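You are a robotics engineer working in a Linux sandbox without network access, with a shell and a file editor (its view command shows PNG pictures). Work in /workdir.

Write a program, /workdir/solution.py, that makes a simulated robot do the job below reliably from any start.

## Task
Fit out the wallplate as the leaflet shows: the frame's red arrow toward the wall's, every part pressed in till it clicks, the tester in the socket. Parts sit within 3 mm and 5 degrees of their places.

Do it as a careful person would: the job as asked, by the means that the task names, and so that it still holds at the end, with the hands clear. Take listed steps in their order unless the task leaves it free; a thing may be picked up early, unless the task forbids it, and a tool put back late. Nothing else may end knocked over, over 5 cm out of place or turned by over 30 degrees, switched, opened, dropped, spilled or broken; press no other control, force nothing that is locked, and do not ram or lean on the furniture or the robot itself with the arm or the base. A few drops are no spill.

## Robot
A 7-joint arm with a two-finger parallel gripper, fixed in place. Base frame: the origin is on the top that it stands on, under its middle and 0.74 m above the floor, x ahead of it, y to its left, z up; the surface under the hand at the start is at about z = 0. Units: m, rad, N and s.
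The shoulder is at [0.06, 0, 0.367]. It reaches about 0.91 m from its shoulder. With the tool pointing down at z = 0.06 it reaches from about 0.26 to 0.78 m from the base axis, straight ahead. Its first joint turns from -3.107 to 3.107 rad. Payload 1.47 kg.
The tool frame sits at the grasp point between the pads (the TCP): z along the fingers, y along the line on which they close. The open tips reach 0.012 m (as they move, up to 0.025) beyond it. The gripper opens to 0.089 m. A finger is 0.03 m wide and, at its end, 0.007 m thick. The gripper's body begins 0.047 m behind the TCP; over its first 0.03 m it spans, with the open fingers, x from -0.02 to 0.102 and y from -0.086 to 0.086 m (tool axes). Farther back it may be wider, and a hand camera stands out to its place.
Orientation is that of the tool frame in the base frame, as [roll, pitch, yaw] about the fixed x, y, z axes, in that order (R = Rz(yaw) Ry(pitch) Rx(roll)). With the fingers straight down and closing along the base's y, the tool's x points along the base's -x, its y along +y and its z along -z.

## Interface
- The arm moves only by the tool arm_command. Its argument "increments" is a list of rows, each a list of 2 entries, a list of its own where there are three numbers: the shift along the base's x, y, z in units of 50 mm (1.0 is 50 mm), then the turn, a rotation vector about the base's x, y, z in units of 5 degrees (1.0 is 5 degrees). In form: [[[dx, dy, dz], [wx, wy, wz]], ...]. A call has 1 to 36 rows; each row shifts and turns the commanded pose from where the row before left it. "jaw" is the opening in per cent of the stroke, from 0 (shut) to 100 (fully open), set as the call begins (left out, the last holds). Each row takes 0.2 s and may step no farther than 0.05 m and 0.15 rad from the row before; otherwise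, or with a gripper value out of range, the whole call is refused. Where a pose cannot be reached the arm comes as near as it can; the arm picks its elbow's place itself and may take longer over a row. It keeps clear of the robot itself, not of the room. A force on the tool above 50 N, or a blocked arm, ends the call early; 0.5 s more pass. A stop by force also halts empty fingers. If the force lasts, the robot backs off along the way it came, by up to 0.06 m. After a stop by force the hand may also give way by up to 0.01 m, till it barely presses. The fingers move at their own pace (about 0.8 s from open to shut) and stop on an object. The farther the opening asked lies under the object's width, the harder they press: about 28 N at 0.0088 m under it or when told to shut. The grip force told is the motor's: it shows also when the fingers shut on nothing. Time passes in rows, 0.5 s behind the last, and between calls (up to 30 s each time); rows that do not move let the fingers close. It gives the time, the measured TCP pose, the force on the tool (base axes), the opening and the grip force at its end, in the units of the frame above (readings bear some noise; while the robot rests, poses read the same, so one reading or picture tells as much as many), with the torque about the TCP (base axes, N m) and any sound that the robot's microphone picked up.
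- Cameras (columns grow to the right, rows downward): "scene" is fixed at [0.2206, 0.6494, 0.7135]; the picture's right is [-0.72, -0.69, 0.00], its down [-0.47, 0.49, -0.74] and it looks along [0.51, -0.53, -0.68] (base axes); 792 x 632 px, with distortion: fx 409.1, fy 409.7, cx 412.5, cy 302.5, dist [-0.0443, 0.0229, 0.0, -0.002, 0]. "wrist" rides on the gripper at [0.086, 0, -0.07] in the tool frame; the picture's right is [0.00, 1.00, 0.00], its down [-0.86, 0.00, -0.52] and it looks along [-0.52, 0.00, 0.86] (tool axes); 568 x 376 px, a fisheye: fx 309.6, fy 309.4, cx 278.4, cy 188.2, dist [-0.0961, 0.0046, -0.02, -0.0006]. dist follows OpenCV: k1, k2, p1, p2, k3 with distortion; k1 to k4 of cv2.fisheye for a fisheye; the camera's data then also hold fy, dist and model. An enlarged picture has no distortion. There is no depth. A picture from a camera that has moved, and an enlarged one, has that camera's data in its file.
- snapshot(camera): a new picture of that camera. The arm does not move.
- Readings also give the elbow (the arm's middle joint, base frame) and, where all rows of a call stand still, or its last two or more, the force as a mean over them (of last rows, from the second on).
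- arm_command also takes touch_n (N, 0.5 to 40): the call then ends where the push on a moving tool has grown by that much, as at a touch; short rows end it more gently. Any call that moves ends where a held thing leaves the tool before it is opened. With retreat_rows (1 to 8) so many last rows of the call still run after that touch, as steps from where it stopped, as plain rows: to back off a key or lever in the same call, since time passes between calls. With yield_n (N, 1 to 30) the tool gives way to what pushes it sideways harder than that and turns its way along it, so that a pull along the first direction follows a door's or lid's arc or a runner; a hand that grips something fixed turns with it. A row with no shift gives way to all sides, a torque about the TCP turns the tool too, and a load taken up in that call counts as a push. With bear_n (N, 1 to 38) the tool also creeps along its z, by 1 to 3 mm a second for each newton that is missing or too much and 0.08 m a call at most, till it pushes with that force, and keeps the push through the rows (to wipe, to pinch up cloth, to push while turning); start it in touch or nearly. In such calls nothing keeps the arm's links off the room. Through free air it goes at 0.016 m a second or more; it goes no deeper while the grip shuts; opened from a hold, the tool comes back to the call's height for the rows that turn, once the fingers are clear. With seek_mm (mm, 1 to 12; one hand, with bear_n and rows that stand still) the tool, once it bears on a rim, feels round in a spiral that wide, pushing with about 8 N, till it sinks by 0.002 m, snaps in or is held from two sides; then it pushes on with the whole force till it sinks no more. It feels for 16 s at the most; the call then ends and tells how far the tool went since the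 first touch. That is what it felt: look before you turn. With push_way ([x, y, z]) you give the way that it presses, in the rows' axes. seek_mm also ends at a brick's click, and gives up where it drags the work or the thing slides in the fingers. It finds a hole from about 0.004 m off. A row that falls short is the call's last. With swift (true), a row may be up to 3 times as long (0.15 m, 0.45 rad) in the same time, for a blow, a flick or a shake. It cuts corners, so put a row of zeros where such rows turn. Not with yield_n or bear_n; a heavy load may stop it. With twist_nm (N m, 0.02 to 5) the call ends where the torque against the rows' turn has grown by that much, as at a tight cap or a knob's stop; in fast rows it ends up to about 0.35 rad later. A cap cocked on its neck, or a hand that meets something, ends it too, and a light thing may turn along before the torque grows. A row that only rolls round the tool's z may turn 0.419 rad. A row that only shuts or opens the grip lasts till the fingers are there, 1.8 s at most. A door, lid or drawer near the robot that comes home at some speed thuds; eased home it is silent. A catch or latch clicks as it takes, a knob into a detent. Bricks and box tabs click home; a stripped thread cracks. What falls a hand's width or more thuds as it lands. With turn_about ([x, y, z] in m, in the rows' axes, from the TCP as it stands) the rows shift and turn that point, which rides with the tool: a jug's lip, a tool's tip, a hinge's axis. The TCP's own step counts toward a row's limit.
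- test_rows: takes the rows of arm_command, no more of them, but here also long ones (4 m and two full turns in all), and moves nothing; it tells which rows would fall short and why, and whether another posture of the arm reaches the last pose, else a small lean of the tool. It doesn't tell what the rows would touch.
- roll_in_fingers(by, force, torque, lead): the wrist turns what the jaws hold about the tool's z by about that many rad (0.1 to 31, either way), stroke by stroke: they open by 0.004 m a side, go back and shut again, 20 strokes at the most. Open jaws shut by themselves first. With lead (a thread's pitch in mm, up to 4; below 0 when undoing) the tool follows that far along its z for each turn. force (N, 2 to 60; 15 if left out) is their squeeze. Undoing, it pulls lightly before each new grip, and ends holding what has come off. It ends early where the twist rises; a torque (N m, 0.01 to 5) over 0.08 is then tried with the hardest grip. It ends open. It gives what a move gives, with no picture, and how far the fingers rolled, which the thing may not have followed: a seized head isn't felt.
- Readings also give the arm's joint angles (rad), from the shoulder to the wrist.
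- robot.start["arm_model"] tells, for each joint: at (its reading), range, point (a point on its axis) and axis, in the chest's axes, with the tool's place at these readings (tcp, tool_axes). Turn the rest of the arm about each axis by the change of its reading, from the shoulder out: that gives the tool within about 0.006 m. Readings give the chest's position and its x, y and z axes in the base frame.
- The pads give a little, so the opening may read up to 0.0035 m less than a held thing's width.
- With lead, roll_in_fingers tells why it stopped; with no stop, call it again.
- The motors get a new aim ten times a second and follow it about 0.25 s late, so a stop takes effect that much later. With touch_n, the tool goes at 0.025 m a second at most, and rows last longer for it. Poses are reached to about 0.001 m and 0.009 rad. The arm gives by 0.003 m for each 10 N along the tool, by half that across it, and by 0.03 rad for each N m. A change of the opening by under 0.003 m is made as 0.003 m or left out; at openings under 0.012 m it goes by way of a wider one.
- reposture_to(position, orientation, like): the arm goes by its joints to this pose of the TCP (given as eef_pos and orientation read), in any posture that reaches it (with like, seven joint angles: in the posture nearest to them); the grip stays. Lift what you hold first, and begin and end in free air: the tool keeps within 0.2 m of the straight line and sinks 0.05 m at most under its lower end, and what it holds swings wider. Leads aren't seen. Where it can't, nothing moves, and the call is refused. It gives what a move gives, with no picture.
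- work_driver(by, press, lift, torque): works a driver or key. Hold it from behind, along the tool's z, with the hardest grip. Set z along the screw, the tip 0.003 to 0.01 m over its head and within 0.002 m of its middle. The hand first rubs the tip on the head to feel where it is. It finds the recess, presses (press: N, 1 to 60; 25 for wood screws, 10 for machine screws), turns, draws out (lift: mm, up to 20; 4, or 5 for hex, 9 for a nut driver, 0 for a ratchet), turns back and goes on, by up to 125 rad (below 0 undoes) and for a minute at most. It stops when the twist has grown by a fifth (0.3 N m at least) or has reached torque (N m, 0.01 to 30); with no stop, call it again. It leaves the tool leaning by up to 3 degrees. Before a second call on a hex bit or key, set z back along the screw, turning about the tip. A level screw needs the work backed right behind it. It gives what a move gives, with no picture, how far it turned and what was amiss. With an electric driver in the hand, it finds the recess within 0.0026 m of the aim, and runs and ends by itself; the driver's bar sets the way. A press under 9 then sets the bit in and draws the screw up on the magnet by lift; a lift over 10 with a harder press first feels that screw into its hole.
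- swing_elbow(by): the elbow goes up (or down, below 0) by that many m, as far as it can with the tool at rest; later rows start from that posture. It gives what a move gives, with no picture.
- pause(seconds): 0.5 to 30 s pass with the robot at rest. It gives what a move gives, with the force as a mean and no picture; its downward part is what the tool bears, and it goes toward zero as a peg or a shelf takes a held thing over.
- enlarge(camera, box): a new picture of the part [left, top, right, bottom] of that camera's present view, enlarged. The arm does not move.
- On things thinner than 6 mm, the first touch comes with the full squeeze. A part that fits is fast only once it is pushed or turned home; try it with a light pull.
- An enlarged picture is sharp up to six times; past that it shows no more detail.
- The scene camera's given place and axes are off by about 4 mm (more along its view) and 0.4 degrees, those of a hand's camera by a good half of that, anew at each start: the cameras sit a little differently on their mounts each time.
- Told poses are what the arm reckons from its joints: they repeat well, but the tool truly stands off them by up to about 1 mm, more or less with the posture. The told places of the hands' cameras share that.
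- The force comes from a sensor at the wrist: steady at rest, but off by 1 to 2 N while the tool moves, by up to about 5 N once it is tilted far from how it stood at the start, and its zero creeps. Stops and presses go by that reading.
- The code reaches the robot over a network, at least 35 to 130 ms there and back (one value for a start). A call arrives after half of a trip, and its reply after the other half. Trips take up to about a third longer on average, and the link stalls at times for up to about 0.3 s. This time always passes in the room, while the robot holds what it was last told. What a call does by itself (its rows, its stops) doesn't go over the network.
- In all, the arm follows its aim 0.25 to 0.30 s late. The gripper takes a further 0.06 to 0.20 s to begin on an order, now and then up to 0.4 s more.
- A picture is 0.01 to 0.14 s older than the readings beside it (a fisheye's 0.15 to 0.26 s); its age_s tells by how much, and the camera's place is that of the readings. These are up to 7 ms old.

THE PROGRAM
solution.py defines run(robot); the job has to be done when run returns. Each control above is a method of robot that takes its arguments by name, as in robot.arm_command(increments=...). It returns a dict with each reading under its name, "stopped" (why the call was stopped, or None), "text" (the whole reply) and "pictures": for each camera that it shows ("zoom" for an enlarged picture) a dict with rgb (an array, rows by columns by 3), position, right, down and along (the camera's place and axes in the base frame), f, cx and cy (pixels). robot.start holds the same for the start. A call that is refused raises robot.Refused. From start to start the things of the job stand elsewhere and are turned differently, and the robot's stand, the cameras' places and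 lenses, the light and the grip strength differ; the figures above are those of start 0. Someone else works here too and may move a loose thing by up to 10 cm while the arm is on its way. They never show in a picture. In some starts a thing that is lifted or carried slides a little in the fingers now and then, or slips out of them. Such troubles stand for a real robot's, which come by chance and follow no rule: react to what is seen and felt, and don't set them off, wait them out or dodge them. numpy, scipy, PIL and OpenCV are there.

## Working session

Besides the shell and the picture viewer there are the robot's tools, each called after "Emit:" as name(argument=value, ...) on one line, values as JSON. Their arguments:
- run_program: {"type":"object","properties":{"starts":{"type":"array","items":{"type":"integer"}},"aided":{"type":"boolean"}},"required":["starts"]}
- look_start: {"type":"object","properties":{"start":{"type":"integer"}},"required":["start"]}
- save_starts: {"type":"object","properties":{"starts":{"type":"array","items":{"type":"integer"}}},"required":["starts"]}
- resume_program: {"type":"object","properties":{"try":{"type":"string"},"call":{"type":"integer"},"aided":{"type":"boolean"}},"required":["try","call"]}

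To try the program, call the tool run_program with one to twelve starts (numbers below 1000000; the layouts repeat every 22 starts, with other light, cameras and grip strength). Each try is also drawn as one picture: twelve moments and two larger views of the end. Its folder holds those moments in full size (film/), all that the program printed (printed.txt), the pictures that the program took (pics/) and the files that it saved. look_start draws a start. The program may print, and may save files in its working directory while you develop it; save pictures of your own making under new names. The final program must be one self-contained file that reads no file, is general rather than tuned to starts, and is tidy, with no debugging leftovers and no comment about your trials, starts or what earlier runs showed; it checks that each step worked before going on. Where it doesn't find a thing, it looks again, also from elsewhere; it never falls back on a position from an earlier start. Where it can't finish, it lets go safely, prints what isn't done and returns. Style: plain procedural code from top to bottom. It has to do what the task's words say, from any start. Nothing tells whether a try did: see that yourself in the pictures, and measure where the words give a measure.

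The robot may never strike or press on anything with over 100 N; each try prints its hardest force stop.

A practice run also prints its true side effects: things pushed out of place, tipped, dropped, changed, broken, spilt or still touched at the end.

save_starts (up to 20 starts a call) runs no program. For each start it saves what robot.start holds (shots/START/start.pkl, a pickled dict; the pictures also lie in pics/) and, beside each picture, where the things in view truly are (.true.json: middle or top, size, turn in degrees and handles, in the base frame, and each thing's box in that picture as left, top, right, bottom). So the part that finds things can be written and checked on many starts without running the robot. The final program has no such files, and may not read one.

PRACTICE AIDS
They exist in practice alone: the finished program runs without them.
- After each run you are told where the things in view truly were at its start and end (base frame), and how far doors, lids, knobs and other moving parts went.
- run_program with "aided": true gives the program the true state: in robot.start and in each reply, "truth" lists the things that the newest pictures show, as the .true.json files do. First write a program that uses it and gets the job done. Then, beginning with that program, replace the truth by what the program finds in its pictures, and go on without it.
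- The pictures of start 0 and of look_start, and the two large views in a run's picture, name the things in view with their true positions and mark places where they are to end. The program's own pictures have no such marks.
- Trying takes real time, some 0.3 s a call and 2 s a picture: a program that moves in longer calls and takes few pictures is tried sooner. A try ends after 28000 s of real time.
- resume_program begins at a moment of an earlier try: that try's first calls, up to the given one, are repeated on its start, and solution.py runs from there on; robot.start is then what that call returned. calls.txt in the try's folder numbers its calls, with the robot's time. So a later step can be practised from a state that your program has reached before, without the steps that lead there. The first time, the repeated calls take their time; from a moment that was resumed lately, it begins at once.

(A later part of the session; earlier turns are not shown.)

View /workdir/tmp/a.png

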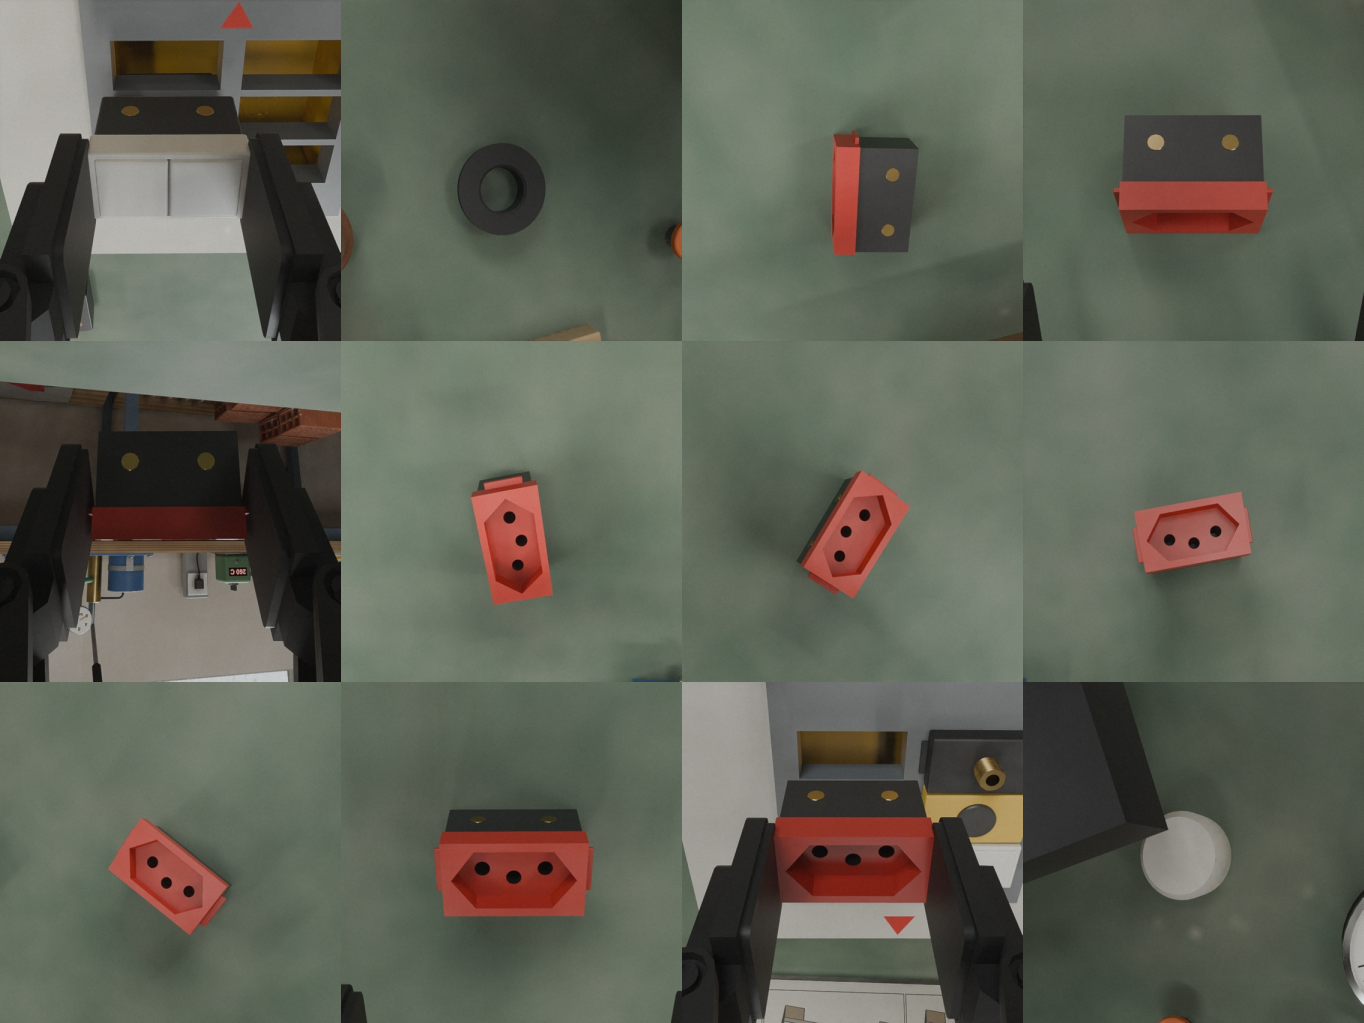

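```bash
cd /workdir && wc -l s*_*.py devtail.py mk.sh && cat mk.sh devtail.py && cat s1_shapes.py
```

```text
  237 s1_shapes.py
  243 s2_vision.py
  145 s3_room.py
  211 s4_arm.py
  192 s5_plan.py
  286 s6_job.py
   35 devtail.py
    5 mk.sh
 1354 total
#!/bin/bash
# mk.sh [experiment.py]: dev build;  mk.sh final: clean build
cd /workdir
if [ "$1" = final ]; then cat s[0-9]_*.py | grep -v '# DEV$' > solution.py; else cat s[0-9]_*.py $1 devtail.py > solution.py; fi
python3 -m py_compile solution.py && wc -l solution.py


import pickle, time, traceback
class Counted:
    def __init__(self, robot): self.r, self.n, self.start, self.Refused = robot, 0, robot.start, robot.Refused
    def __getattr__(self, name):
        def call(**kw):
            self.n += 1
            try: rep = getattr(self.r, name)(**kw)
            except self.Refused as x:
                print('    REFUSED', self.n, name, str(x)[:90]); raise
            if 't' in rep: self.t = rep['t']
            if 'truth' in rep and rep['truth']: self.truth = rep['truth']
            if rep.get('stopped') and 'as much as was asked' not in rep['stopped']: print('    STOP', self.n, name, rep['stopped'][:160])
            if rep.get('heard') and rep['heard'] != 'snap': print('    HEARD', self.n, name, rep['heard'])
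            return rep
        return call
def checkpoint(seat):
    i = [k for k, s in enumerate(STEPS) if s is seat][0] if seat is not None else 'x'
    print('STEP', i, getattr(seat, 'kind', ''), 'call', arm.robot.n, 't', round(arm.robot.t), 'cpu', round(time.process_time()), flush=True)
    pickle.dump(dict(eyes=vars(eyes), model=arm.model, lens=arm.lens, n=arm.robot.n, wall=room.wall, fitted=[([k for k in SHAPES if SHAPES[k] is b][0], T) for b, T in room.fitted],
                     clutter=room.clutter.astype(np.uint16), table=room.table,
                     paints=None if room.paints is None else cv2.imencode('.png', np.uint8(room.paints.reshape(500, -1) * 255))[1]), open(f'state{i}.pkl', 'wb'))
def restore(path):
    d = pickle.load(open(path, 'rb')); vars(eyes).update(d['eyes']); arm.model, arm.lens = d['model'], d['lens']
    room.wall, room.fitted, room.clutter, room.table = d['wall'], [(SHAPES[k], T) for k, T in d['fitted']], d['clutter'].astype(np.float32), d['table']
    if d['paints'] is not None: room.paints = cv2.imdecode(d['paints'], 0).reshape(500, 720, -1).astype(np.float32) / 255
    redraw(); return d
real_run = run
def run(robot):
    np.set_printoptions(suppress=True, linewidth=200)
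    robot = arm.robot = Counted(robot)
    try: (experiment if 'experiment' in globals() else real_run)(robot)
    except Exception: print(traceback.format_exc()[-900:])
    print('END call', robot.n, 't', round(getattr(robot, 't', 0)), 'cpu', round(time.process_time()))
"""Fits out the wallplate: frame, six modules, cover, tester and knob.

Lengths are in mm, and poses are 4 x 4 matrices in the base frame. The wall's own frame has
x to the right, y along its red arrow and z up from its face. Parts are found by matching
their shapes to the hand camera's pictures, and moves are planned over a height map.
"""
import itertools
from functools import lru_cache
from types import SimpleNamespace

import cv2
import numpy as np
from scipy.spatial import ConvexHull
from scipy.spatial.transform import Rotation


# ---------------------------------------------------------------- geometry

inverse = np.linalg.inv
UP = np.array([0.0, 0.0, 1.0])


def unit(v):
    return np.asarray(v) / np.linalg.norm(v, axis=-1, keepdims=True)


def pose(axes, place=(0, 0, 0)):
    T = np.eye(4)
    T[:3, :3], T[:3, 3] = axes, place
    return T


def shift(x=0, y=0, z=0):
    return pose(np.eye(3), (x, y, z))


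def turn(x=0, y=0, z=0):
    """The turn by a rotation vector in degrees."""
    return pose(cv2.Rodrigues(np.radians([x, y, z]))[0])


def nudge(step):
    return shift(*step[:3]) @ turn(*step[3:])


def turned(T):
    """The rotation vector of a pose, in degrees."""
    return Rotation.from_matrix(T[..., :3, :3]).as_rotvec(degrees=True)


def moved(T, points):
    return points @ np.swapaxes(T[..., :3, :3], -1, -2) + T[..., None, :3, 3]


def heading(v):
    return np.degrees(np.arctan2(v[1], v[0]))


def facing(along, across, place=(0, 0, 0)):
    """The pose with z along one direction and y as near as can be to another."""
    z = unit(along)
    x = unit(np.cross(across, z))
    return pose(np.array([x, np.cross(z, x), z]).T, place)


# ---------------------------------------------------------------- shapes

# Each paint: its range of warmth, its greenness at both ends of that, and its range of brightness.
# All are logarithms of the colour against white.
PAINTS = {
    "top": ((-0.04, 0.08), (0.115, 0.09), (-1.6, -0.2)),
    "dark": ((-0.06, 0.08), (0.0, 0.0), (-3.0, -0.65)),
    "grey": ((-0.12, 0.03), (0.0, 0.0), (-1.1, -0.1)),
    "white": ((-0.05, 0.12), (-0.005, 0.01), (-0.45, 0.7)),
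    "red": ((0.45, 1.8), (-0.25, -0.45), (-1.9, -0.1)),
    "orange": ((0.45, 1.7), (-0.11, 0.14), (-1.4, 0.2)),
    "yellow": ((0.4, 2.4), (0.05, 0.77), (-1.6, 0.2)),
    "blue": ((-1.1, -0.35), (0.11, 0.0), (-1.5, -0.1)),
    "brass": ((0.15, 0.8), (0.02, 0.17), (-1.6, 0.4)),
}
PAINT = {name: i for i, name in enumerate(PAINTS)}


def solid(points, paint):
    """A convex body, by its corners, faces and edges."""
    points = np.asarray(points, float)
    hull = ConvexHull(points)
    faces = hull.equations
    edges = [np.delete(corners, k) for i, corners in enumerate(hull.simplices)
             for k, j in enumerate(hull.neighbors[i]) if j > i and faces[i, :3] @ faces[j, :3] < 0.9999]
    return SimpleNamespace(corners=points[hull.vertices], faces=np.unique(faces.round(5) + 0.0, axis=0),
                           edges=points[np.array(edges)], paint=PAINT[paint])


def block(xs, ys, zs, paint, bevel=0):
    corners = np.array(list(itertools.product(xs, ys, zs)), float)
    inward = np.sign(corners.mean(0) - corners) * bevel
    return solid(np.vstack([corners + inward * mask for mask in 1 - np.eye(3)]), paint)


def prism(outline, zs, paint, T=np.eye(4)):
    return solid(moved(T, np.array([(x, y, z) for x, y in outline for z in zs])), paint)


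def circle(radius, x=0, y=0, sides=10):
    angles = np.arange(sides) * 2 * np.pi / sides
    return np.c_[x + radius * np.cos(angles), y + radius * np.sin(angles)]


def both(half):
    return -half, half


def grille(xs, ys, zs, paint):
    """Crossed bars, which lie between the first and second of xs, the third and fourth, and so on."""
    return ([block(bar, (ys[0], ys[-1]), zs, paint) for bar in np.reshape(xs, (-1, 2))]
            + [block((xs[0], xs[-1]), bar, zs, paint) for bar in np.reshape(ys, (-1, 2))])


def mirrored(*values):
    return [-v for v in values[::-1]] + list(values)


def shape(solids, spacing=2.0):
    """Solids packed for casting rays, with points strewn along their edges."""
    counts = [len(s.faces) for s in solids]
    edges = np.vstack([s.edges for s in solids])
    runs = edges[:, 1] - edges[:, 0]
    shares = [(np.arange(n) + 0.5) / max(n, 1) for n in (np.linalg.norm(runs, axis=1) / spacing + 0.6).astype(int)]
    edge = np.repeat(np.arange(len(edges)), [len(s) for s in shares])
    corners = np.vstack([s.corners for s in solids])
    middle = (corners.min(0) + corners.max(0)) / 2
    return SimpleNamespace(
        solids=solids, corners=corners, middle=middle, radius=np.linalg.norm(corners - middle, axis=1).max(),
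        faces=np.vstack([s.faces for s in solids]).astype(np.float32), starts=np.cumsum([0] + counts),
        paints=np.array([s.paint for s in solids] + [-1]),
        marks=edges[edge, 0] + np.concatenate(shares)[:, None] * runs[edge], runs=unit(runs[edge]))


def middle_of(body, T):
    return T[:3, :3] @ body.middle + T[:3, 3]


def cast(body, T, eye, rays):
    """How far rays from the eye go till they meet a body at pose T, and the paint and face that they meet."""
    eye, rays = (eye - T[:3, 3]) @ T[:3, :3], (rays @ T[:3, :3]).astype(np.float32)
    far, paint, face = np.full(len(rays), 1e6), np.full(len(rays), -1), np.zeros(len(rays), int)
    aim = body.middle - eye
    near = np.flatnonzero((rays @ aim) ** 2 > aim @ aim - body.radius ** 2)
    slopes = body.faces[:, :3] @ rays[near].T + np.float32(1e-12)
    depths = -(body.faces @ np.append(eye, 1)).astype(np.float32)[:, None] / slopes
    entries, exits = np.where(slopes < 0, depths, -1), np.where(slopes < 0, np.inf, depths)
    for i, (a, b) in enumerate(zip(body.starts, body.starts[1:])):
        entry = entries[a:b].max(0)
        hit = (entry > 0) & (entry < exits[a:b].min(0)) & (entry < far[near])
        far[near[hit]], paint[near[hit]] = entry[hit], body.paints[i]
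        face[near[hit]] = a + entries[a:b, hit].argmax(0)
    return far, paint, face


def module_shape(paint, front):
    """A module: z points out of its face, from the underside of its head."""
    screws = [prism(circle(2.6, x, -13), both(10.5), "brass", turn(x=90)) for x in both(11)]
    body = block(both(20.5), both(10.2), (-22, 0), "dark", 0 if paint == "red" else 0.6)
    tabs = [block(xs, both(6.95), (0, 1.5), paint) for xs in ((-23.45, -20), (20, 23.45))]
    head = block(both(21), both(11.8), (0, 0.5 if paint == "red" else 8.5), paint)
    return shape([body, head] + tabs + screws + front)


def socket_front():
    rim = [prism([(sx * 21, 0), (sx * 18.2, 0), (sx * 10.8, sy * 8.6), (sx * 10.8, sy * 11.8), (sx * 21, sy * 11.8)],
                 (0, 8.5), "red") for sx in both(1) for sy in both(1)]
    rim += [block(both(21), ys, (0, 8.5), "red") for ys in ((-11.8, -8.6), (8.6, 11.8))]
    return rim + [prism(circle(2.4, x, y), (0, 0.6), "dark") for x, y in PINS]


def tester_shape():
    """The tester: z points from its nose to its lamps, and its middle pin is set off toward y."""
    nose = [(17.6, 0), (10.5, 8.05), (-10.5, 8.05), (-17.6, 0), (-10.5, -8.05), (10.5, -8.05)]
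    return shape([block(both(19), both(11), (9, 45), "orange", 1.6), prism(nose, (0, 10), "orange")]
                 + [prism(circle(2, x, y, 8), (-19, 0), "brass") for x, y in PINS]
                 + [block(both(12.1), both(11.1), (z - 1, z + 1), "dark") for z in (22, 27, 32)])


def arrow(half, foot, tip):
    return prism([(-half, foot), (half, foot), (0, tip)], (-0.5, 0.05), "red")


PINS = ((-9.5, 0), (0, 3), (9.5, 0))
WALL_HEIGHT = 52.5
SHAPES = {
    "wall": shape(grille(mirrored(51.7, 100), mirrored(51.7, 85), (-12, 0), "white")
                  + grille(mirrored(49.7, 51.7), mirrored(49.7, 51.7), (-WALL_HEIGHT, 0), "yellow")
                  + [block(both(50), both(50), (-WALL_HEIGHT, -48.5), "yellow"), arrow(7.7, 68, 82)]
                  + [block(xs, both(85), (-WALL_HEIGHT, -12), "brass") for xs in ((-100, -80), (80, 100))], 4),
    "frame": shape(grille(mirrored(4.1, 45.9, 56),
                          mirrored(10.6, 13.8, 35, 56), (-2.5, 0), "grey")
                   + grille(mirrored(4.1, 45.9, 49.3), mirrored(10.6, 13.8, 35, 49.3), (-12.5, -2), "grey")
                   + [arrow(6, 40, 50)], 4),
    "cover": shape(grille(mirrored(3.1, 46.8, 62), mirrored(37.1, 62), (-5.9, 0), "white")
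                   + grille(mirrored(58, 62), mirrored(58, 62), (-11, -5), "white"), 4),
    "black": module_shape("dark", [prism(circle(4.6), (8, 17.5), "brass")]),
    "yellow": module_shape("yellow", [prism(circle(8, sides=14), (8, 9.9), "dark")]),
    "white": module_shape("white", [block(both(19.7), both(9.3), (8, 9.4), "white")]),
    "red": module_shape("red", socket_front()),
    "blue": module_shape("blue", [prism(circle(3), (8, 18.5), "grey")]),
    "tester": tester_shape(),
    "knob": shape([solid([(*p, z) for r, z in ((10.1, 0), (9.8, 13), (8.8, 15)) for p in circle(r, sides=20)], "white"),
                   prism(circle(3), (-0.1, 1), "dark")], 3),
}
MODULES = ("black", "yellow", "white", "red", "blue")


def tip_reach(gap):
    """How far the fingertips reach past the TCP at an opening."""
    return np.sqrt(55 ** 2 - (gap / 2 - 9) ** 2) - 30


@lru_cache(maxsize=None)
def hand_shape(gap):
    """The fingers (first two solids), their links and the gripper's body, in the tool frame."""
    tip, pad = tip_reach(gap), gap / 2
    knuckle_y, knuckle_z = np.interp(gap, (0, 44, 89), (52, 72, 86)), np.interp(gap, (0, 44, 89), (-40, -50, -68))
    plate = [(side * x, tip - back) for x, back in ((15.5, 41), (15.5, 2), (13.5, 0)) for side in both(1)]
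    link = [(pad, tip - 41), (pad + 14, tip - 40), (knuckle_y - 5, knuckle_z + 6), (knuckle_y, knuckle_z - 6),
            (40, -85), (12, -60)]
    solids = [solid([(x, side * y, z) for x, z in plate for y in (pad, pad + 6.5)], "dark") for side in both(1)]
    for side in both(1):
        solids.append(block(both(8), (side * pad, side * (pad + 13.5)), (tip - 45, tip - 7), "dark"))
        solids.append(solid([(x, side * y, z) for y, z in link for x in both(11)], "dark"))
    body = [(sx * x, sy * y, z) for x, y, z in ((24, 40, -46), (28, 52, -70), (38, 25, -110), (28, 52, -183),
                                                (38, 25, -183)) for sx in both(1) for sy in both(1)]
    return shape(solids + [solid(body, "white"), block((-56, -30), both(16), (-118, -82), "dark")], 6)


CAMERA_BODY = shape([solid([(x, y, z) for x, z in ((110, -87), (98, -66), (75, -79), (37, -112), (37, -132))
                            for y in both(13)], "dark")], 6)
```

```bash
cd /workdir && cat s2_vision.py
```

```text
# ---------------------------------------------------------------- seeing

CAMERA = facing((-0.517, 0, 0.856), (-0.856, 0, -0.517), (86, 0, -70))
TOP_COLOUR = np.array([0.55, 0.615, 0.55])
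HALF_TURN = turn(z=180)

eyes = SimpleNamespace(fix=np.eye(4), white=np.full(3, 180.0))


def picture(data, gap):
    """A picture of the hand camera, with the place that is told for it."""
    told = facing(data["along"], data["down"], 1000 * np.array(data["position"]))
    return SimpleNamespace(rgb=data["rgb"], told=told, hand=hand_shape(round(gap)), lens=data.get("dist"),
                           focus=np.array([data["f"], data.get("fy", data["f"])]),
                           centre=np.array([data["cx"], data["cy"]]))


def eye_of(pic):
    return (pic.told @ eyes.fix)[:3, 3]


def pixels(pic, points, fix=None):
    """Where points show in a picture, and whether they are inside it."""
    local = moved(inverse(pic.told @ (eyes.fix if fix is None else fix)), points)
    off = np.hypot(local[..., 0], local[..., 1]) + 1e-9
    angle = np.arctan2(off, local[..., 2])
    if pic.lens is None:
        spread = np.tan(np.minimum(angle, 1.5))
    else:
        spread = angle * np.polyval([*pic.lens[::-1], 1], np.minimum(angle, 1.1) ** 2)
    at = local[..., :2] * (spread / off)[..., None] * pic.focus + pic.centre
    inside = (angle < 1.05) & (at > 1).all(-1) & (at < np.array(pic.rgb.shape[1::-1]) - 2).all(-1)
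    return at.astype(np.float32), inside


def sample(image, at):
    return cv2.remap(image, at[..., 0], at[..., 1], cv2.INTER_LINEAR, borderMode=cv2.BORDER_REPLICATE)


def blurred(pic, sigma):
    return cv2.GaussianBlur(pic.rgb, (0, 0), sigma).astype(np.float32)


def balance_white(pic):
    """Takes the light's colour and strength from the green top."""
    rgb = blurred(pic, 2).reshape(-1, 3) + 1
    green = np.log(rgb) @ [-0.5, 1, -0.5]
    top = (green > 0.06) & (green < 0.2) & (rgb[:, 1] > np.maximum(rgb[:, 0], 50))
    if top.mean() > 0.03:
        eyes.white = np.median(rgb[top], axis=0) / TOP_COLOUR


def paint_fits(rgb):
    """How well each colour agrees with each paint, from 0 to 1."""
    logs = np.log(rgb / eyes.white.astype(np.float32) + 0.06)
    light = logs.mean(-1)
    warm, green = logs[..., 0] - logs[..., 2], logs[..., 1] - (logs[..., 0] + logs[..., 2]) / 2
    costs = np.stack([((warm - np.clip(warm, *warmth)) / 0.08) ** 2
                      + ((green - np.interp(warm, warmth, greenness)) / (0.025 + 0.02 * abs(warm))) ** 2
                      + ((light - np.clip(light, *brightness)) / 0.12) ** 2
                      for warmth, greenness, brightness in PAINTS.values()], -1)
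    return np.exp((costs.min(-1, keepdims=True) - costs) / 4).astype(np.float32)


def cast_all(things, eye, rays):
    """The nearest of several things along each ray: its distance, and its paint, or else the top's."""
    far, paint = np.full(len(rays), 1e6), np.full(len(rays), PAINT["top"])
    for body, T in things:
        distance, met, _ = cast(body, T, eye, rays)
        paint, far = np.where(distance < far, met, paint), np.minimum(far, distance)
    return far, paint


def behind_hand(pic, rays):
    """How far rays go till they meet the hand that took the picture."""
    return cast(pic.hand, pic.told @ inverse(CAMERA), eye_of(pic), rays)[0]


def patch(pic, centre, half, step, known):
    """A square of rays round a point, with what a guess gains by showing each paint along each ray."""
    eye = eye_of(pic)
    reach = np.linalg.norm(centre - eye)
    axes = facing(centre - eye, pic.told[:3, 1])[:3, :3]
    line = np.arange(-round(half / step), round(half / step) + 1) * step
    points = centre + line[None, :, None] * axes[:, 0] + line[:, None, None] * axes[:, 1]
    at, inside = pixels(pic, points)
    rays = unit(points - eye)
    fits = paint_fits(sample(blurred(pic, max(0.3, 0.35 * step * pic.focus[0] / reach)), at))
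    far, paint = cast_all(known, eye, rays.reshape(-1, 3))
    hidden = (far < reach - 25) | (behind_hand(pic, rays.reshape(-1, 3)) < 1e5)
    seen = inside & ~hidden.reshape(inside.shape)
    expected = np.take_along_axis(fits, paint.reshape(*seen.shape, 1), -1)
    gains = (fits - np.maximum(expected, 0.5)) * seen[..., None] * np.float32(step ** 2)
    return SimpleNamespace(eye=eye, reach=reach, step=step, rays=rays, fits=fits, gains=gains, seen=seen)


def match(pic, body, guesses, scope, step, known, plane=UP):
    """Slides each guessed pose along a plane to where its paints fit best. Gives (gain, pose), best first."""
    centre = middle_of(body, guesses[0])
    view = patch(pic, centre, body.radius + scope, step, known)
    margin = round(scope / step)
    size = len(view.rays) - 2 * margin
    rays = view.rays[margin:margin + size, margin:margin + size].reshape(-1, 3)
    ahead = unit(centre - view.eye)
    paints = np.unique(body.paints[:-1])
    found = []
    for T in guesses:
        middle = middle_of(body, T)
        level = (middle - view.eye) @ plane
        T = shift(*(view.eye + ahead * level / (ahead @ plane) - middle)) @ T
        drawn = cast(body, T, view.eye, rays)[1].reshape(size, size)
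        gain = sum(cv2.matchTemplate(view.gains[..., p], (drawn == p).astype(np.float32), cv2.TM_CCORR)
                   for p in paints)
        row, column = np.unravel_index(gain.argmax(), gain.shape)
        ray = view.rays[row + size // 2, column + size // 2]
        found.append((gain.max(), shift(*(level * (ray / (ray @ plane) - ahead / (ahead @ plane)))) @ T))
    return sorted(found, key=lambda item: -item[0])


def judge(pic, body, T, known):
    """A pose's gain, how well its paints agree with the picture, and the share of it that is in view."""
    step = max(body.radius / 50, 0.7 * np.linalg.norm(T[:3, 3] - eye_of(pic)) / pic.focus[0])
    view = patch(pic, middle_of(body, T), body.radius, step, known)
    drawn = cast(body, T, view.eye, view.rays.reshape(-1, 3))[1].reshape(view.seen.shape)
    rows, columns = np.nonzero((drawn >= 0) & view.seen)
    shown = rows, columns, drawn[rows, columns]
    return view.gains[shown].sum(), view.fits[shown].sum() / (len(rows) + 1), len(rows) / (drawn >= 0).sum()


def edges_seen(pic, body, T, known):
    """The body's edge points that should show in a picture, and how plainly."""
    eye = eye_of(pic)
    rays = moved(T, body.marks) - eye
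    reach = np.linalg.norm(rays, axis=1)
    aside = 0.15 * unit(np.cross(body.runs @ T[:3, :3].T, rays))
    (far1, paint1, face1), (far2, paint2, face2) = (cast(body, T, eye, unit(rays + s * aside)) for s in both(1))
    crease = (body.faces[face1, :3] * body.faces[face2, :3]).sum(1) < 0.5
    weight = np.where(paint1 != paint2, 1.0, np.where((abs(far1 - far2) > 2) | crease, 0.4, 0))
    index = np.flatnonzero((weight > 0) & (abs(np.minimum(far1, far2) - reach) < 0.9)
                           & pixels(pic, rays + eye)[1])
    cover = np.minimum(cast_all(known, eye, unit(rays[index]))[0], behind_hand(pic, unit(rays[index])))
    index = index[cover > reach[index] - 3]
    return index, weight[index]


def find_edges(pic, image, body, T, index, scope):
    """The picture's edges beside the body's: their pixels, their normals in mm per pixel, and which are clear."""
    points = moved(T, body.marks[index])
    at = pixels(pic, points)[0]
    along = unit(pixels(pic, points + body.runs[index] @ T[:3, :3].T)[0] - at)
    across = along[:, ::-1] * np.float32([-1, 1])
    grain = np.linalg.norm(points.mean(0) - eye_of(pic)) / pic.focus[0]
    span = int(scope / grain) + 2
    steps = np.arange(-span - 2, span + 3, dtype=np.float32)
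    lines = at[:, None] + steps[:, None] * across[:, None]
    profile = sum(sample(image, lines + k * along[:, None]) for k in (-2, 0, 2)) / 3
    slope = np.linalg.norm(profile[:, 2:] - profile[:, :-2], axis=2)
    before, middle, after = slope[:, :-2], slope[:, 1:-1], slope[:, 2:]
    peaks = (middle >= before) & (middle >= after) & (middle > 0.06)
    best = np.arange(len(at)), (peaks * np.sqrt(middle) * np.exp(-(steps[2:-2] / span) ** 2)).argmax(1)
    bend = before[best] - 2 * middle[best] + after[best]
    offset = steps[2:-2][best[1]] + np.clip((before[best] - after[best]) / (2 * bend - 1e-6), -1, 1)
    return at + offset[:, None] * across, across * grain, peaks[best]


def refine(pics, body, T, known, slack, axes=np.eye(3), scopes=(2.5, 1.5, 1.0, 0.6), calibrate=False):
    """Fits a pose to the pictures' edges. Slack is how far it may shift and turn along the given axes.

    Gives the pose and the share of its outline that lies on an edge. Can fit the camera's mount as well.
    """
    pivot = pose(axes, middle_of(body, T))
    slack = np.array([*slack, 2, 2, 2, 0.3, 0.3, 0.3] if calibrate else slack, float)
    images = [np.log(blurred(pic, 1) + 20) for pic in pics]

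    def state(x):
        return pivot @ nudge(x[:6]) @ inverse(pivot) @ T, nudge(x[6:]) if calibrate else eyes.fix

    def misses(x):
        at, fix = state(x)
        return np.concatenate([((pixels(pic, moved(at, body.marks[index]), fix)[0] - spot) * normal).sum(1)
                               for pic, index, _, spot, normal, _ in seen])

    x = np.zeros(len(slack))
    for scope in scopes:
        at, eyes.fix = state(x)
        seen = []
        for pic, image in zip(pics, images):
            index, weight = edges_seen(pic, body, at, known)
            if len(index) > 10:
                seen.append((pic, index, weight, *find_edges(pic, image, body, at, index, scope)))
        if not seen:
            return T, 0.0
        weight, clear = (np.concatenate([entry[k] for entry in seen]) for k in (2, 5))
        miss = misses(x)
        slopes = np.array([(misses(x + 0.1 * e) - miss) / 0.1 for e in np.eye(len(x))]).T
        for _ in range(4):
            trust = 8 * weight * clear / (1 + (3 * miss / scope) ** 2) ** 2
            step = np.linalg.solve(slopes.T * trust @ slopes + np.diag(slack ** -2),
                                   -slopes.T @ (trust * miss) - x / slack ** 2)
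            x, miss = x + step, miss + slopes @ step
    at, eyes.fix = state(x)
    return at, (clear & (abs(miss) < 0.5))[weight == 1].sum() / ((weight == 1).sum() + 1)


def rests(kind):
    """The ways a part can lie, the handiest first, each on z = 0 with its middle over the origin."""
    if kind in MODULES:
        tilts = [turn(), turn(x=85.5), turn(y=82.4), turn(y=151) if kind in ("black", "blue") else turn(x=180)]
    else:
        tilts = {"knob": [turn(), turn(x=91), turn(x=180)],
                 "tester": [turn(x=90), turn(y=90), turn(x=180)]}.get(kind, [turn()])
    body = SHAPES[kind]
    return [shift(*-middle_of(body, T)[:2], -moved(T, body.corners)[:, 2].min()) @ T for T in tilts]


def guesses_at(kind, place, ways):
    """A part's poses at a place, in the given ways of lying and all round."""
    def headings(rest):
        if abs(rest[2, 2]) < 0.99:
            return range(0, 360, 15)
        return [0] if kind == "knob" else range(0, 180, 10)
    return [shift(*place) @ turn(z=angle) @ rest for rest in ways for angle in headings(rest)]


def right_way_round(pics, kind, T, known):
    """Of a pose and its half turn, the one that the pictures favour, and by how much."""
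    gains = [sum(judge(pic, SHAPES[kind], guess, known)[0] for pic in pics) for guess in (T, T @ HALF_TURN)]
    return T if gains[0] >= gains[1] else T @ HALF_TURN, abs(gains[0] - gains[1])


def recognise(pic, kind, guesses, scope, known):
    """The best of the guessed poses of a resting part, fitted closely, and how sure it is, from 0 to 1."""
    body, results = SHAPES[kind], []
    for _, rough in match(pic, body, guesses, scope, body.radius / 20, known)[:3]:
        pivot = shift(*middle_of(body, rough))
        near = [pivot @ turn(z=angle) @ inverse(pivot) @ rough for angle in (0, -2.5, 2.5, -5, 5, -7.5, 7.5)]
        results.append(match(pic, body, near, body.radius / 10, body.radius / 40, known)[0])
    T = max(results, key=lambda item: item[0])[1]
    T, outline = refine([pic], body, T, known, (5, 5, 0.03, 0.1, 0.1, 10))
    _, agreement, in_view = judge(pic, body, T, known)
    return T, outline * agreement * min(1, 2 * in_view)
```

```bash
cd /workdir && cat s3_room.py s4_arm.py
```

```text
# ---------------------------------------------------------------- the map of the room

CELL = 2.5
GRID = np.stack(np.meshgrid(np.arange(-300, 950, CELL), np.arange(-900, 900, CELL), [0], indexing="ij"), -1)[:, :, 0]
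GRID = GRID.astype(np.float32)
RADIUS = np.hypot(GRID[..., 0] - 60, GRID[..., 1])
STAND = np.where(RADIUS < 70, 430, 100 * ((abs(GRID[..., 0]) < 142) & (abs(GRID[..., 1] - 45) < 177))
                 + 700 * (np.hypot(GRID[..., 0] + 95, GRID[..., 1] - 170) < 40)).astype(np.float32)
LOOSE_HEIGHT, LEAFLET_HEIGHT = 100, 280

room = SimpleNamespace(wall=None, fitted=[], clutter=None, table=None, paints=None, heights=None, layers={})


def known_things():
    return [(SHAPES["wall"], room.wall)] + room.fitted


def grown(cells, margin):
    """Spreads each cell's value over an octagon of about that radius."""
    straight = round(0.4 * margin / CELL)
    cells = cv2.dilate(cells.astype(np.float32), np.ones((2 * straight + 1,) * 2))
    return cv2.dilate(cells, cv2.getStructuringElement(cv2.MORPH_CROSS, (3, 3)),
                      iterations=round(margin / CELL) - straight)


def under(cells, points):
    """The map's values under points."""
    index = np.clip(((points[..., :2] - GRID[0, 0, :2]) / CELL + 0.5).astype(int), 0, np.array(cells.shape[:2]) - 1)
    return cells[index[..., 0], index[..., 1]]


def footprint(body, T):
    """A body's height over each cell."""
    heights = np.zeros(RADIUS.shape, np.float32)
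    eye = middle_of(body, T) + 5000 * UP
    near = np.linalg.norm(GRID[..., :2] - eye[:2], axis=-1) < body.radius + CELL
    rays = unit(GRID[near] + T[2, 3] * UP - eye)
    heights[near] = np.maximum(eye[2] + cast(body, T, eye, rays)[0] * rays[:, 2], 0)
    return heights


def redraw():
    """Puts the clutter, the robot's stand, the wall and the fitted parts into one height map."""
    things = [footprint(*thing) for thing in known_things()] if room.wall is not None else []
    room.heights, room.layers = np.max([room.clutter, STAND] + things, axis=0), {}


def layer(margin):
    """The height map with everything that stands on the top made larger by a margin."""
    if margin not in room.layers:
        room.layers[margin] = grown(room.heights + margin * (room.heights > 0), margin)
    return room.layers[margin]


def on_wall_axes():
    """Each cell's x and y in the wall's frame."""
    return np.moveaxis(moved(inverse(room.wall), GRID)[..., :2], -1, 0)


def assume_clutter():
    """Takes the top as covered all over, with leaflets that lean back anywhere beyond the wall."""
    beyond = on_wall_axes()[1] - 165 if room.wall is not None else RADIUS - 250
    room.clutter = np.clip(2.2 * beyond, LOOSE_HEIGHT, LEAFLET_HEIGHT).astype(np.float32)
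    redraw()


def shown(pic, image, points):
    """An image's values where points show in a picture, and which points show there beside the hand."""
    at, inside = pixels(pic, points)
    index = np.where(inside[..., None], at + 0.5, 0).astype(int)
    return image[index[..., 1], index[..., 0]], inside & (pic.blind[index[..., 1], index[..., 0]] == 0)


def prepare(pic):
    """Notes a picture's paints, and where the top and the hand show in it."""
    pic.fits = paint_fits(blurred(pic, 1.2))
    pic.bare = cv2.erode(np.uint8(pic.fits[..., PAINT["top"]] > 0.95), np.ones((3, 3))) > 0
    pic.blind = np.zeros(pic.bare.shape, np.uint8)
    for part in pic.hand.solids[:-2]:
        outline = pixels(pic, moved(pic.told @ inverse(CAMERA), part.corners))[0]
        cv2.fillConvexPoly(pic.blind, cv2.convexHull(outline.astype(np.int32)), 1)
    pic.blind = cv2.dilate(pic.blind, np.ones((15, 15)))


def bare_at(pics, points):
    """Whether some picture shows the bare top at or behind each point."""
    return np.any([np.logical_and(*shown(pic, pic.bare, points)) for pic in pics], axis=0)


def map_room(pics):
    """Carves the height map from pictures taken all round, and notes the paints that show over each cell."""
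    for pic in pics:
        prepare(pic)
    bare = bare_at(pics, GRID)
    wide = cv2.morphologyEx(np.uint8(bare), cv2.MORPH_OPEN, np.ones((15, 15)))
    hull = cv2.fillConvexPoly(np.zeros_like(wide), cv2.convexHull(cv2.findNonZero(wide)), 1)
    room.table = cv2.erode(hull, np.ones((7, 7))) > 0
    x, y = on_wall_axes()
    assume_clutter()
    room.clutter[bare | (~room.table & (y < 150)) | ((abs(x) < 104) & (abs(y) < 89))] = 0
    for height in (4, 8, 12, 16, 21, 26, 32, 40, 50, 65, 80, 100, 130, 160, 200):
        doubt = room.table & (room.clutter > height)
        room.clutter[doubt] = np.where(bare_at(pics, GRID[doubt] + height * UP), height, room.clutter[doubt])
    room.clutter = cv2.medianBlur(room.clutter, 3)
    room.clutter[room.clutter < 6] = 0
    redraw()
    room.paints = paints_from_above(pics)


def paints_from_above(pics):
    """How well each paint fits what lies over each cell, by the pictures that look down on it most steeply."""
    covered = room.table & (grown(room.clutter, 10) > 0) & (STAND == 0)
    points = GRID[covered] + 12 * UP
    bare = np.eye(len(PAINTS), dtype=np.float32)[PAINT["top"]]
    fits, weights = 1e-6 * bare, 1e-6
    for pic in pics:
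        values, seen = shown(pic, pic.fits, points)
        rays = unit(points - eye_of(pic))
        seen &= cast_all(known_things(), eye_of(pic), rays)[0] > np.linalg.norm(points - eye_of(pic), axis=1)
        weight = (seen * rays[:, 2] ** 16)[:, None]
        fits, weights = fits + weight * values, weights + weight
    paints = np.tile(bare, (*RADIUS.shape, 1))
    paints[covered] = fits / weights
    return paints


def likely_places(kind, ways, count):
    """The places on the map that look most like a part with the bare top round it, best first."""
    body = SHAPES[kind]
    span = round((body.radius + 12) / CELL)
    x, y = np.mgrid[-span:span + 1, -span:span + 1] * CELL
    rays = unit(np.c_[x.ravel(), y.ravel(), np.full(x.size, -5000)])
    paints = np.ascontiguousarray(np.moveaxis(room.paints, -1, 0))
    best = np.zeros(RADIUS.shape, np.float32)
    for T in guesses_at(kind, (0, 0, 0), ways):
        drawn = cast(body, T, 5000 * UP, rays)[1].reshape(x.shape)
        masks = {p: drawn == p for p in np.unique(drawn[drawn >= 0]) if (drawn == p).sum() > 0.1 * (drawn >= 0).sum()}
        masks[PAINT["top"]] = grown(drawn >= 0, 10) > grown(drawn >= 0, 2.5)
        shares = [cv2.filter2D(paints[p], -1, np.float32(mask / mask.sum())) for p, mask in masks.items()]
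        best = np.maximum(best, np.prod(shares, axis=0) * shares[-1] ** 2)
    best *= (grown(room.clutter, 10) > 0) & (RADIUS < 920)
    cells = np.argwhere((best >= grown(best, body.radius)) & (best > 0.02))
    return [GRID[tuple(cell)].astype(float) for cell in sorted(cells, key=lambda cell: -best[tuple(cell)])[:count]]


# ---------------------------------------------------------------- the arm

STROKE = 88.8
STILL = [[0, 0, 0], [0, 0, 0]]

arm = SimpleNamespace(robot=None, model=None, lens=None, tool=None, joints=None, gap=None, held=None)


def read_model(start):
    """Takes in the arm's joints and the hand camera's lens."""
    model, chest = start["arm_model"], np.array(start["chest position"])
    points, axes = 1000 * (model["point"] + chest), unit(model["axis"])
    twists = np.zeros((7, 4, 4))
    twists[:, :3, :3], twists[:, :3, 3] = np.cross(np.eye(3), axes[:, None]), np.cross(points, axes)
    tool = facing(model["tool_axes"][2], model["tool_axes"][1], 1000 * (model["tcp"] + chest))
    arm.model = SimpleNamespace(at=np.array(model["at"]), limits=np.array(model["range"]).T, points=points,
                                axes=axes, twists=twists, tool=tool)
    arm.lens = picture(start["pictures"]["wrist"], STROKE)


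def links(joints):
    """The tool's pose, and a point on each joint's axis with its direction, for an array of postures."""
    model = arm.model
    angles = (joints - model.at)[..., None, None]
    frames = np.eye(4) + np.sin(angles) * model.twists + (1 - np.cos(angles)) * (model.twists @ model.twists)
    for j in range(1, 7):
        frames[:, j] = frames[:, j - 1] @ frames[:, j]
    points, axes = (np.einsum("njab,jb->nja", frames[..., :3, :3], v) for v in (model.points, model.axes))
    return frames[:, 6] @ model.tool, points + frames[..., :3, 3], axes


def solve(tools, joints, rounds):
    """Postures near the given ones that reach tool poses, and whether each does."""
    for _ in range(rounds):
        at, points, axes = links(joints)
        spin = np.cross(at[:, :3, :3], tools[:, :3, :3], axis=1).sum(2) / 2
        sine = np.linalg.norm(spin, axis=1) + 1e-9
        angle = np.arctan2(sine, ((at[:, :3, :3] * tools[:, :3, :3]).sum((1, 2)) - 1) / 2)
        miss = np.c_[(tools - at)[:, :3, 3] / 300, spin * (angle / sine)[:, None]]
        slopes = np.concatenate([np.cross(axes, at[:, None, :3, 3] - points) / 300, axes], 2)
        step = (slopes @ np.linalg.solve(slopes.swapaxes(1, 2) @ slopes + 2e-3 * np.eye(6), miss[..., None]))[..., 0]
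        step /= np.maximum(1, abs(step).max(1, keepdims=True) / 0.4)
        joints = np.clip(joints + step, arm.model.limits[0] + 0.15, arm.model.limits[1] - 0.15)
    return joints, np.linalg.norm(miss, axis=1) < 0.003


@lru_cache(maxsize=None)
def hand_points(gap):
    """Points on the fingers with their links, and points on the gripper's body and camera."""
    hand = hand_shape(gap)
    points = np.vstack([hand.corners, hand.marks, CAMERA_BODY.corners, CAMERA_BODY.marks])
    points = points[np.unique(np.round(points / 5), axis=0, return_index=True)[1]].astype(np.float32)
    return points[points[:, 2] > -35], points[points[:, 2] <= -35]


def above_map(points, margin):
    """Whether all the points of each set lie over the height map, by a margin."""
    return (points[..., 2] > under(layer(margin), points)).all(-1)


def hand_clear(tools, gap, margin):
    """Whether the hand keeps a margin from everything at each pose; its body keeps a wider one."""
    fingers, body = (moved(tools.astype(np.float32), points) for points in hand_points(round(gap)))
    return above_map(fingers, margin) & above_map(body, margin + 5) & (body[..., 2].min(-1) > 10)


def distance_to(points, start, end):
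    """The least distance of each set of points from a stretch of line."""
    run, offsets = (end - start)[:, None], points - start[:, None]
    share = np.clip((offsets * run).sum(-1) / (run * run).sum(-1), 0, 1)
    return np.linalg.norm(offsets - share[..., None] * run, axis=-1).min(-1)


def arm_clear(joints):
    """Whether forearm and wrist keep off the room, and the hand off the arm, in each posture."""
    tools, points, axes = links(joints)
    shoulder, elbow, wrist = points[:, 1], points[:, 3], points[:, 5]
    forearm = wrist - 300 * axes[:, 4]
    cuff = moved(tools, np.array([(0, 0, -200.0), (0, 0, -250)]))
    bones = np.concatenate([np.linspace(wrist, forearm, 7, axis=1), elbow[:, None], cuff], 1)
    hand = moved(tools, np.vstack([CAMERA_BODY.corners[::2], hand_shape(60).corners[::7]]))
    return (above_map(bones, 60) & (bones[..., 2].min(1) > 70)
            & (distance_to(hand, wrist, forearm) > 55) & (distance_to(hand, shoulder, elbow) > 90))


def postures(runs):
    """For each run of tool poses, the best posture at its first from which the arm can follow it, and a cost.

    The cost is infinite where there is none.
    """
    seeds = np.array([(0, 0.2, 0, 1.6, roll, 1.2, twist) for roll in (0, -1.4, 1.4) for twist in (0, -2, 2)])
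    joints = np.tile(seeds, (len(runs), 1))
    runs = np.repeat(runs, len(seeds), axis=0)
    joints[:, 0] = np.arctan2(runs[:, 0, 1, 3], runs[:, 0, 0, 3] - 60)
    joints, good = solve(runs[:, 0], joints, 35)
    costs = np.full(len(joints), np.inf)
    index = np.flatnonzero(good)
    costs[index] = 0.15 * abs(joints[index] - arm.joints).max(1) + abs(joints[index]) @ [0, 0, 0.3, 0, 0.15, 0, 0.05]
    for k in range(runs.shape[1]):
        later, good = solve(runs[index, k], joints[index], 10)
        swing = abs(later - joints[index]).max(1, initial=0)
        costs[index] += np.where(good & arm_clear(later) & (swing < 0.9), swing ** 2, np.inf)
        costs[index] += 2 * np.maximum(0, 0.35 - abs(later[:, 5]))
    best = costs.reshape(-1, len(seeds)).argmin(1) + np.arange(0, len(costs), len(seeds))
    return joints[best], costs[best]


def between(start, end, step):
    """Postures on the straight way from one to another, without the first."""
    return np.linspace(start, end, int(abs(end - start).max() / step) + 2)[1:]


def way_clear(joints, margin):
    """Whether the arm, and what it holds, keep a margin from everything in all these postures."""
    tools = links(joints)[0]
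    points = np.vstack(hand_points(round(arm.gap)))
    if arm.held:
        points = np.vstack([points, moved(arm.held.pose, SHAPES[arm.held.kind].marks[::3])])
    points = moved(tools, points)
    return above_map(points, margin).all() and points[..., 2].min() > margin and arm_clear(joints).all()


def find_way(goal):
    """Postures that lead from the present one to a goal, as low as leaves room; None if there is no way."""
    ends = np.array([arm.joints, goal])
    lifts = (0, 50, 120, 220, 330)
    lifted = [solve(shift(z=lift) @ links(ends)[0], ends, 20)[0] for lift in lifts]
    pairs = sorted(itertools.product(range(len(lifts)), repeat=2), key=lambda pair: sum(pair) + max(pair))
    for margin in (30, 15, 5):
        for a, b in pairs:
            stops = [ends[0]] + [lifted[a][0]] * (a > 0) + [lifted[b][1]] * (b > 0) + [ends[1]]
            across = between(lifted[a][0], lifted[b][1], 0.04)
            rising = [between(end, top, 0.04) for end, top in ((ends[0], lifted[a][0]), (ends[1], lifted[b][1]))]
            if way_clear(across, margin) and way_clear(np.vstack(rising), 2.5):
                return stops
    return None


def note(reading):
    """Takes in the arm's readings, and raises if what it held has gone."""
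    arm.tool = pose(Rotation.from_euler("xyz", reading["orientation"]).as_matrix(), 1000 * np.array(reading["eef_pos"]))
    arm.joints, arm.gap = np.array(reading["joint angles"]), 1000 * reading["grip_width"]
    if arm.held and arm.gap < max(arm.held.width - 12, 1.5):
        kind, arm.held = arm.held.kind, None
        raise RuntimeError(f"the {kind} part slipped out of the fingers")
    return reading


def follow(tools, **options):
    """Moves the tool through poses, a row for each."""
    rows = [[((b - a)[:3, 3] / 50).tolist(), (turned(b @ inverse(a)) / 5).tolist()]
            for a, b in zip([arm.tool, *tools], tools)]
    return note(arm.robot.arm_command(increments=rows, **options))


def slide(tool, step=20, **options):
    """Moves the tool straight to a pose, in rows of at most a step."""
    run, spin = (tool - arm.tool)[:3, 3], turned(tool @ inverse(arm.tool))
    count = min(36, 1 + int(max(np.linalg.norm(run) / step, np.linalg.norm(spin) / 5)))
    return follow([pose((turn(*spin * share) @ arm.tool)[:3, :3], arm.tool[:3, 3] + run * share)
                   for share in np.arange(1, count + 1) / count], **options)


def stand_still(rows, **options):
    return note(arm.robot.arm_command(increments=[STILL] * rows, **options))


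def open_to(gap):
    stand_still(5, jaw=min(100, 100 * gap / STROKE))


def distance_from(tool):
    """How far the tool is from a pose, counting a degree as a millimetre."""
    return np.linalg.norm([*(tool - arm.tool)[:3, 3], *turned(tool @ inverse(arm.tool))])


def travel(tool, goal):
    """Takes the arm to a tool pose in a posture, round whatever is in the way."""
    stops = find_way(goal)
    if stops is None:
        raise RuntimeError("there is no clear way for the arm")
    steps = np.vstack([between(a, b, 0.8) for a, b in zip(stops, stops[1:])])
    for joints, target in zip(steps, [*links(steps)[0][:-1], tool]):
        angles = Rotation.from_matrix(target[:3, :3]).as_euler("xyz")
        try:
            reading = note(arm.robot.reposture_to(position=(target[:3, 3] / 1000).tolist(), orientation=angles.tolist(),
                                                  like=joints.tolist()))
        except arm.robot.Refused:
            reading = follow([*links(between(arm.joints, joints, 0.04))[0], target])
        if reading["stopped"] and distance_from(target) > 15:
            raise RuntimeError("the arm was stopped on its way")
    if distance_from(tool) > 8:
        raise RuntimeError("the arm fell short of its aim")


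def snapshot():
    arm.robot.pause(seconds=0.5)
    return picture(arm.robot.snapshot(camera="wrist")["pictures"]["wrist"], arm.gap)


def close_up(centre, half):
    """An enlarged picture of the space round a point."""
    note(arm.robot.pause(seconds=0.5))
    arm.lens.told = arm.tool @ CAMERA
    size = np.array(arm.lens.rgb.shape[1::-1])
    span = half * arm.lens.focus[0] / np.linalg.norm(centre - eye_of(arm.lens))
    at = np.clip(pixels(arm.lens, centre[None])[0][0], 0, size)
    box = [int(v) for corner in (at - span, at + span) for v in np.clip(corner, 0, size)]
    return picture(arm.robot.enlarge(camera="wrist", box=box)["pictures"]["zoom"], arm.gap)
```

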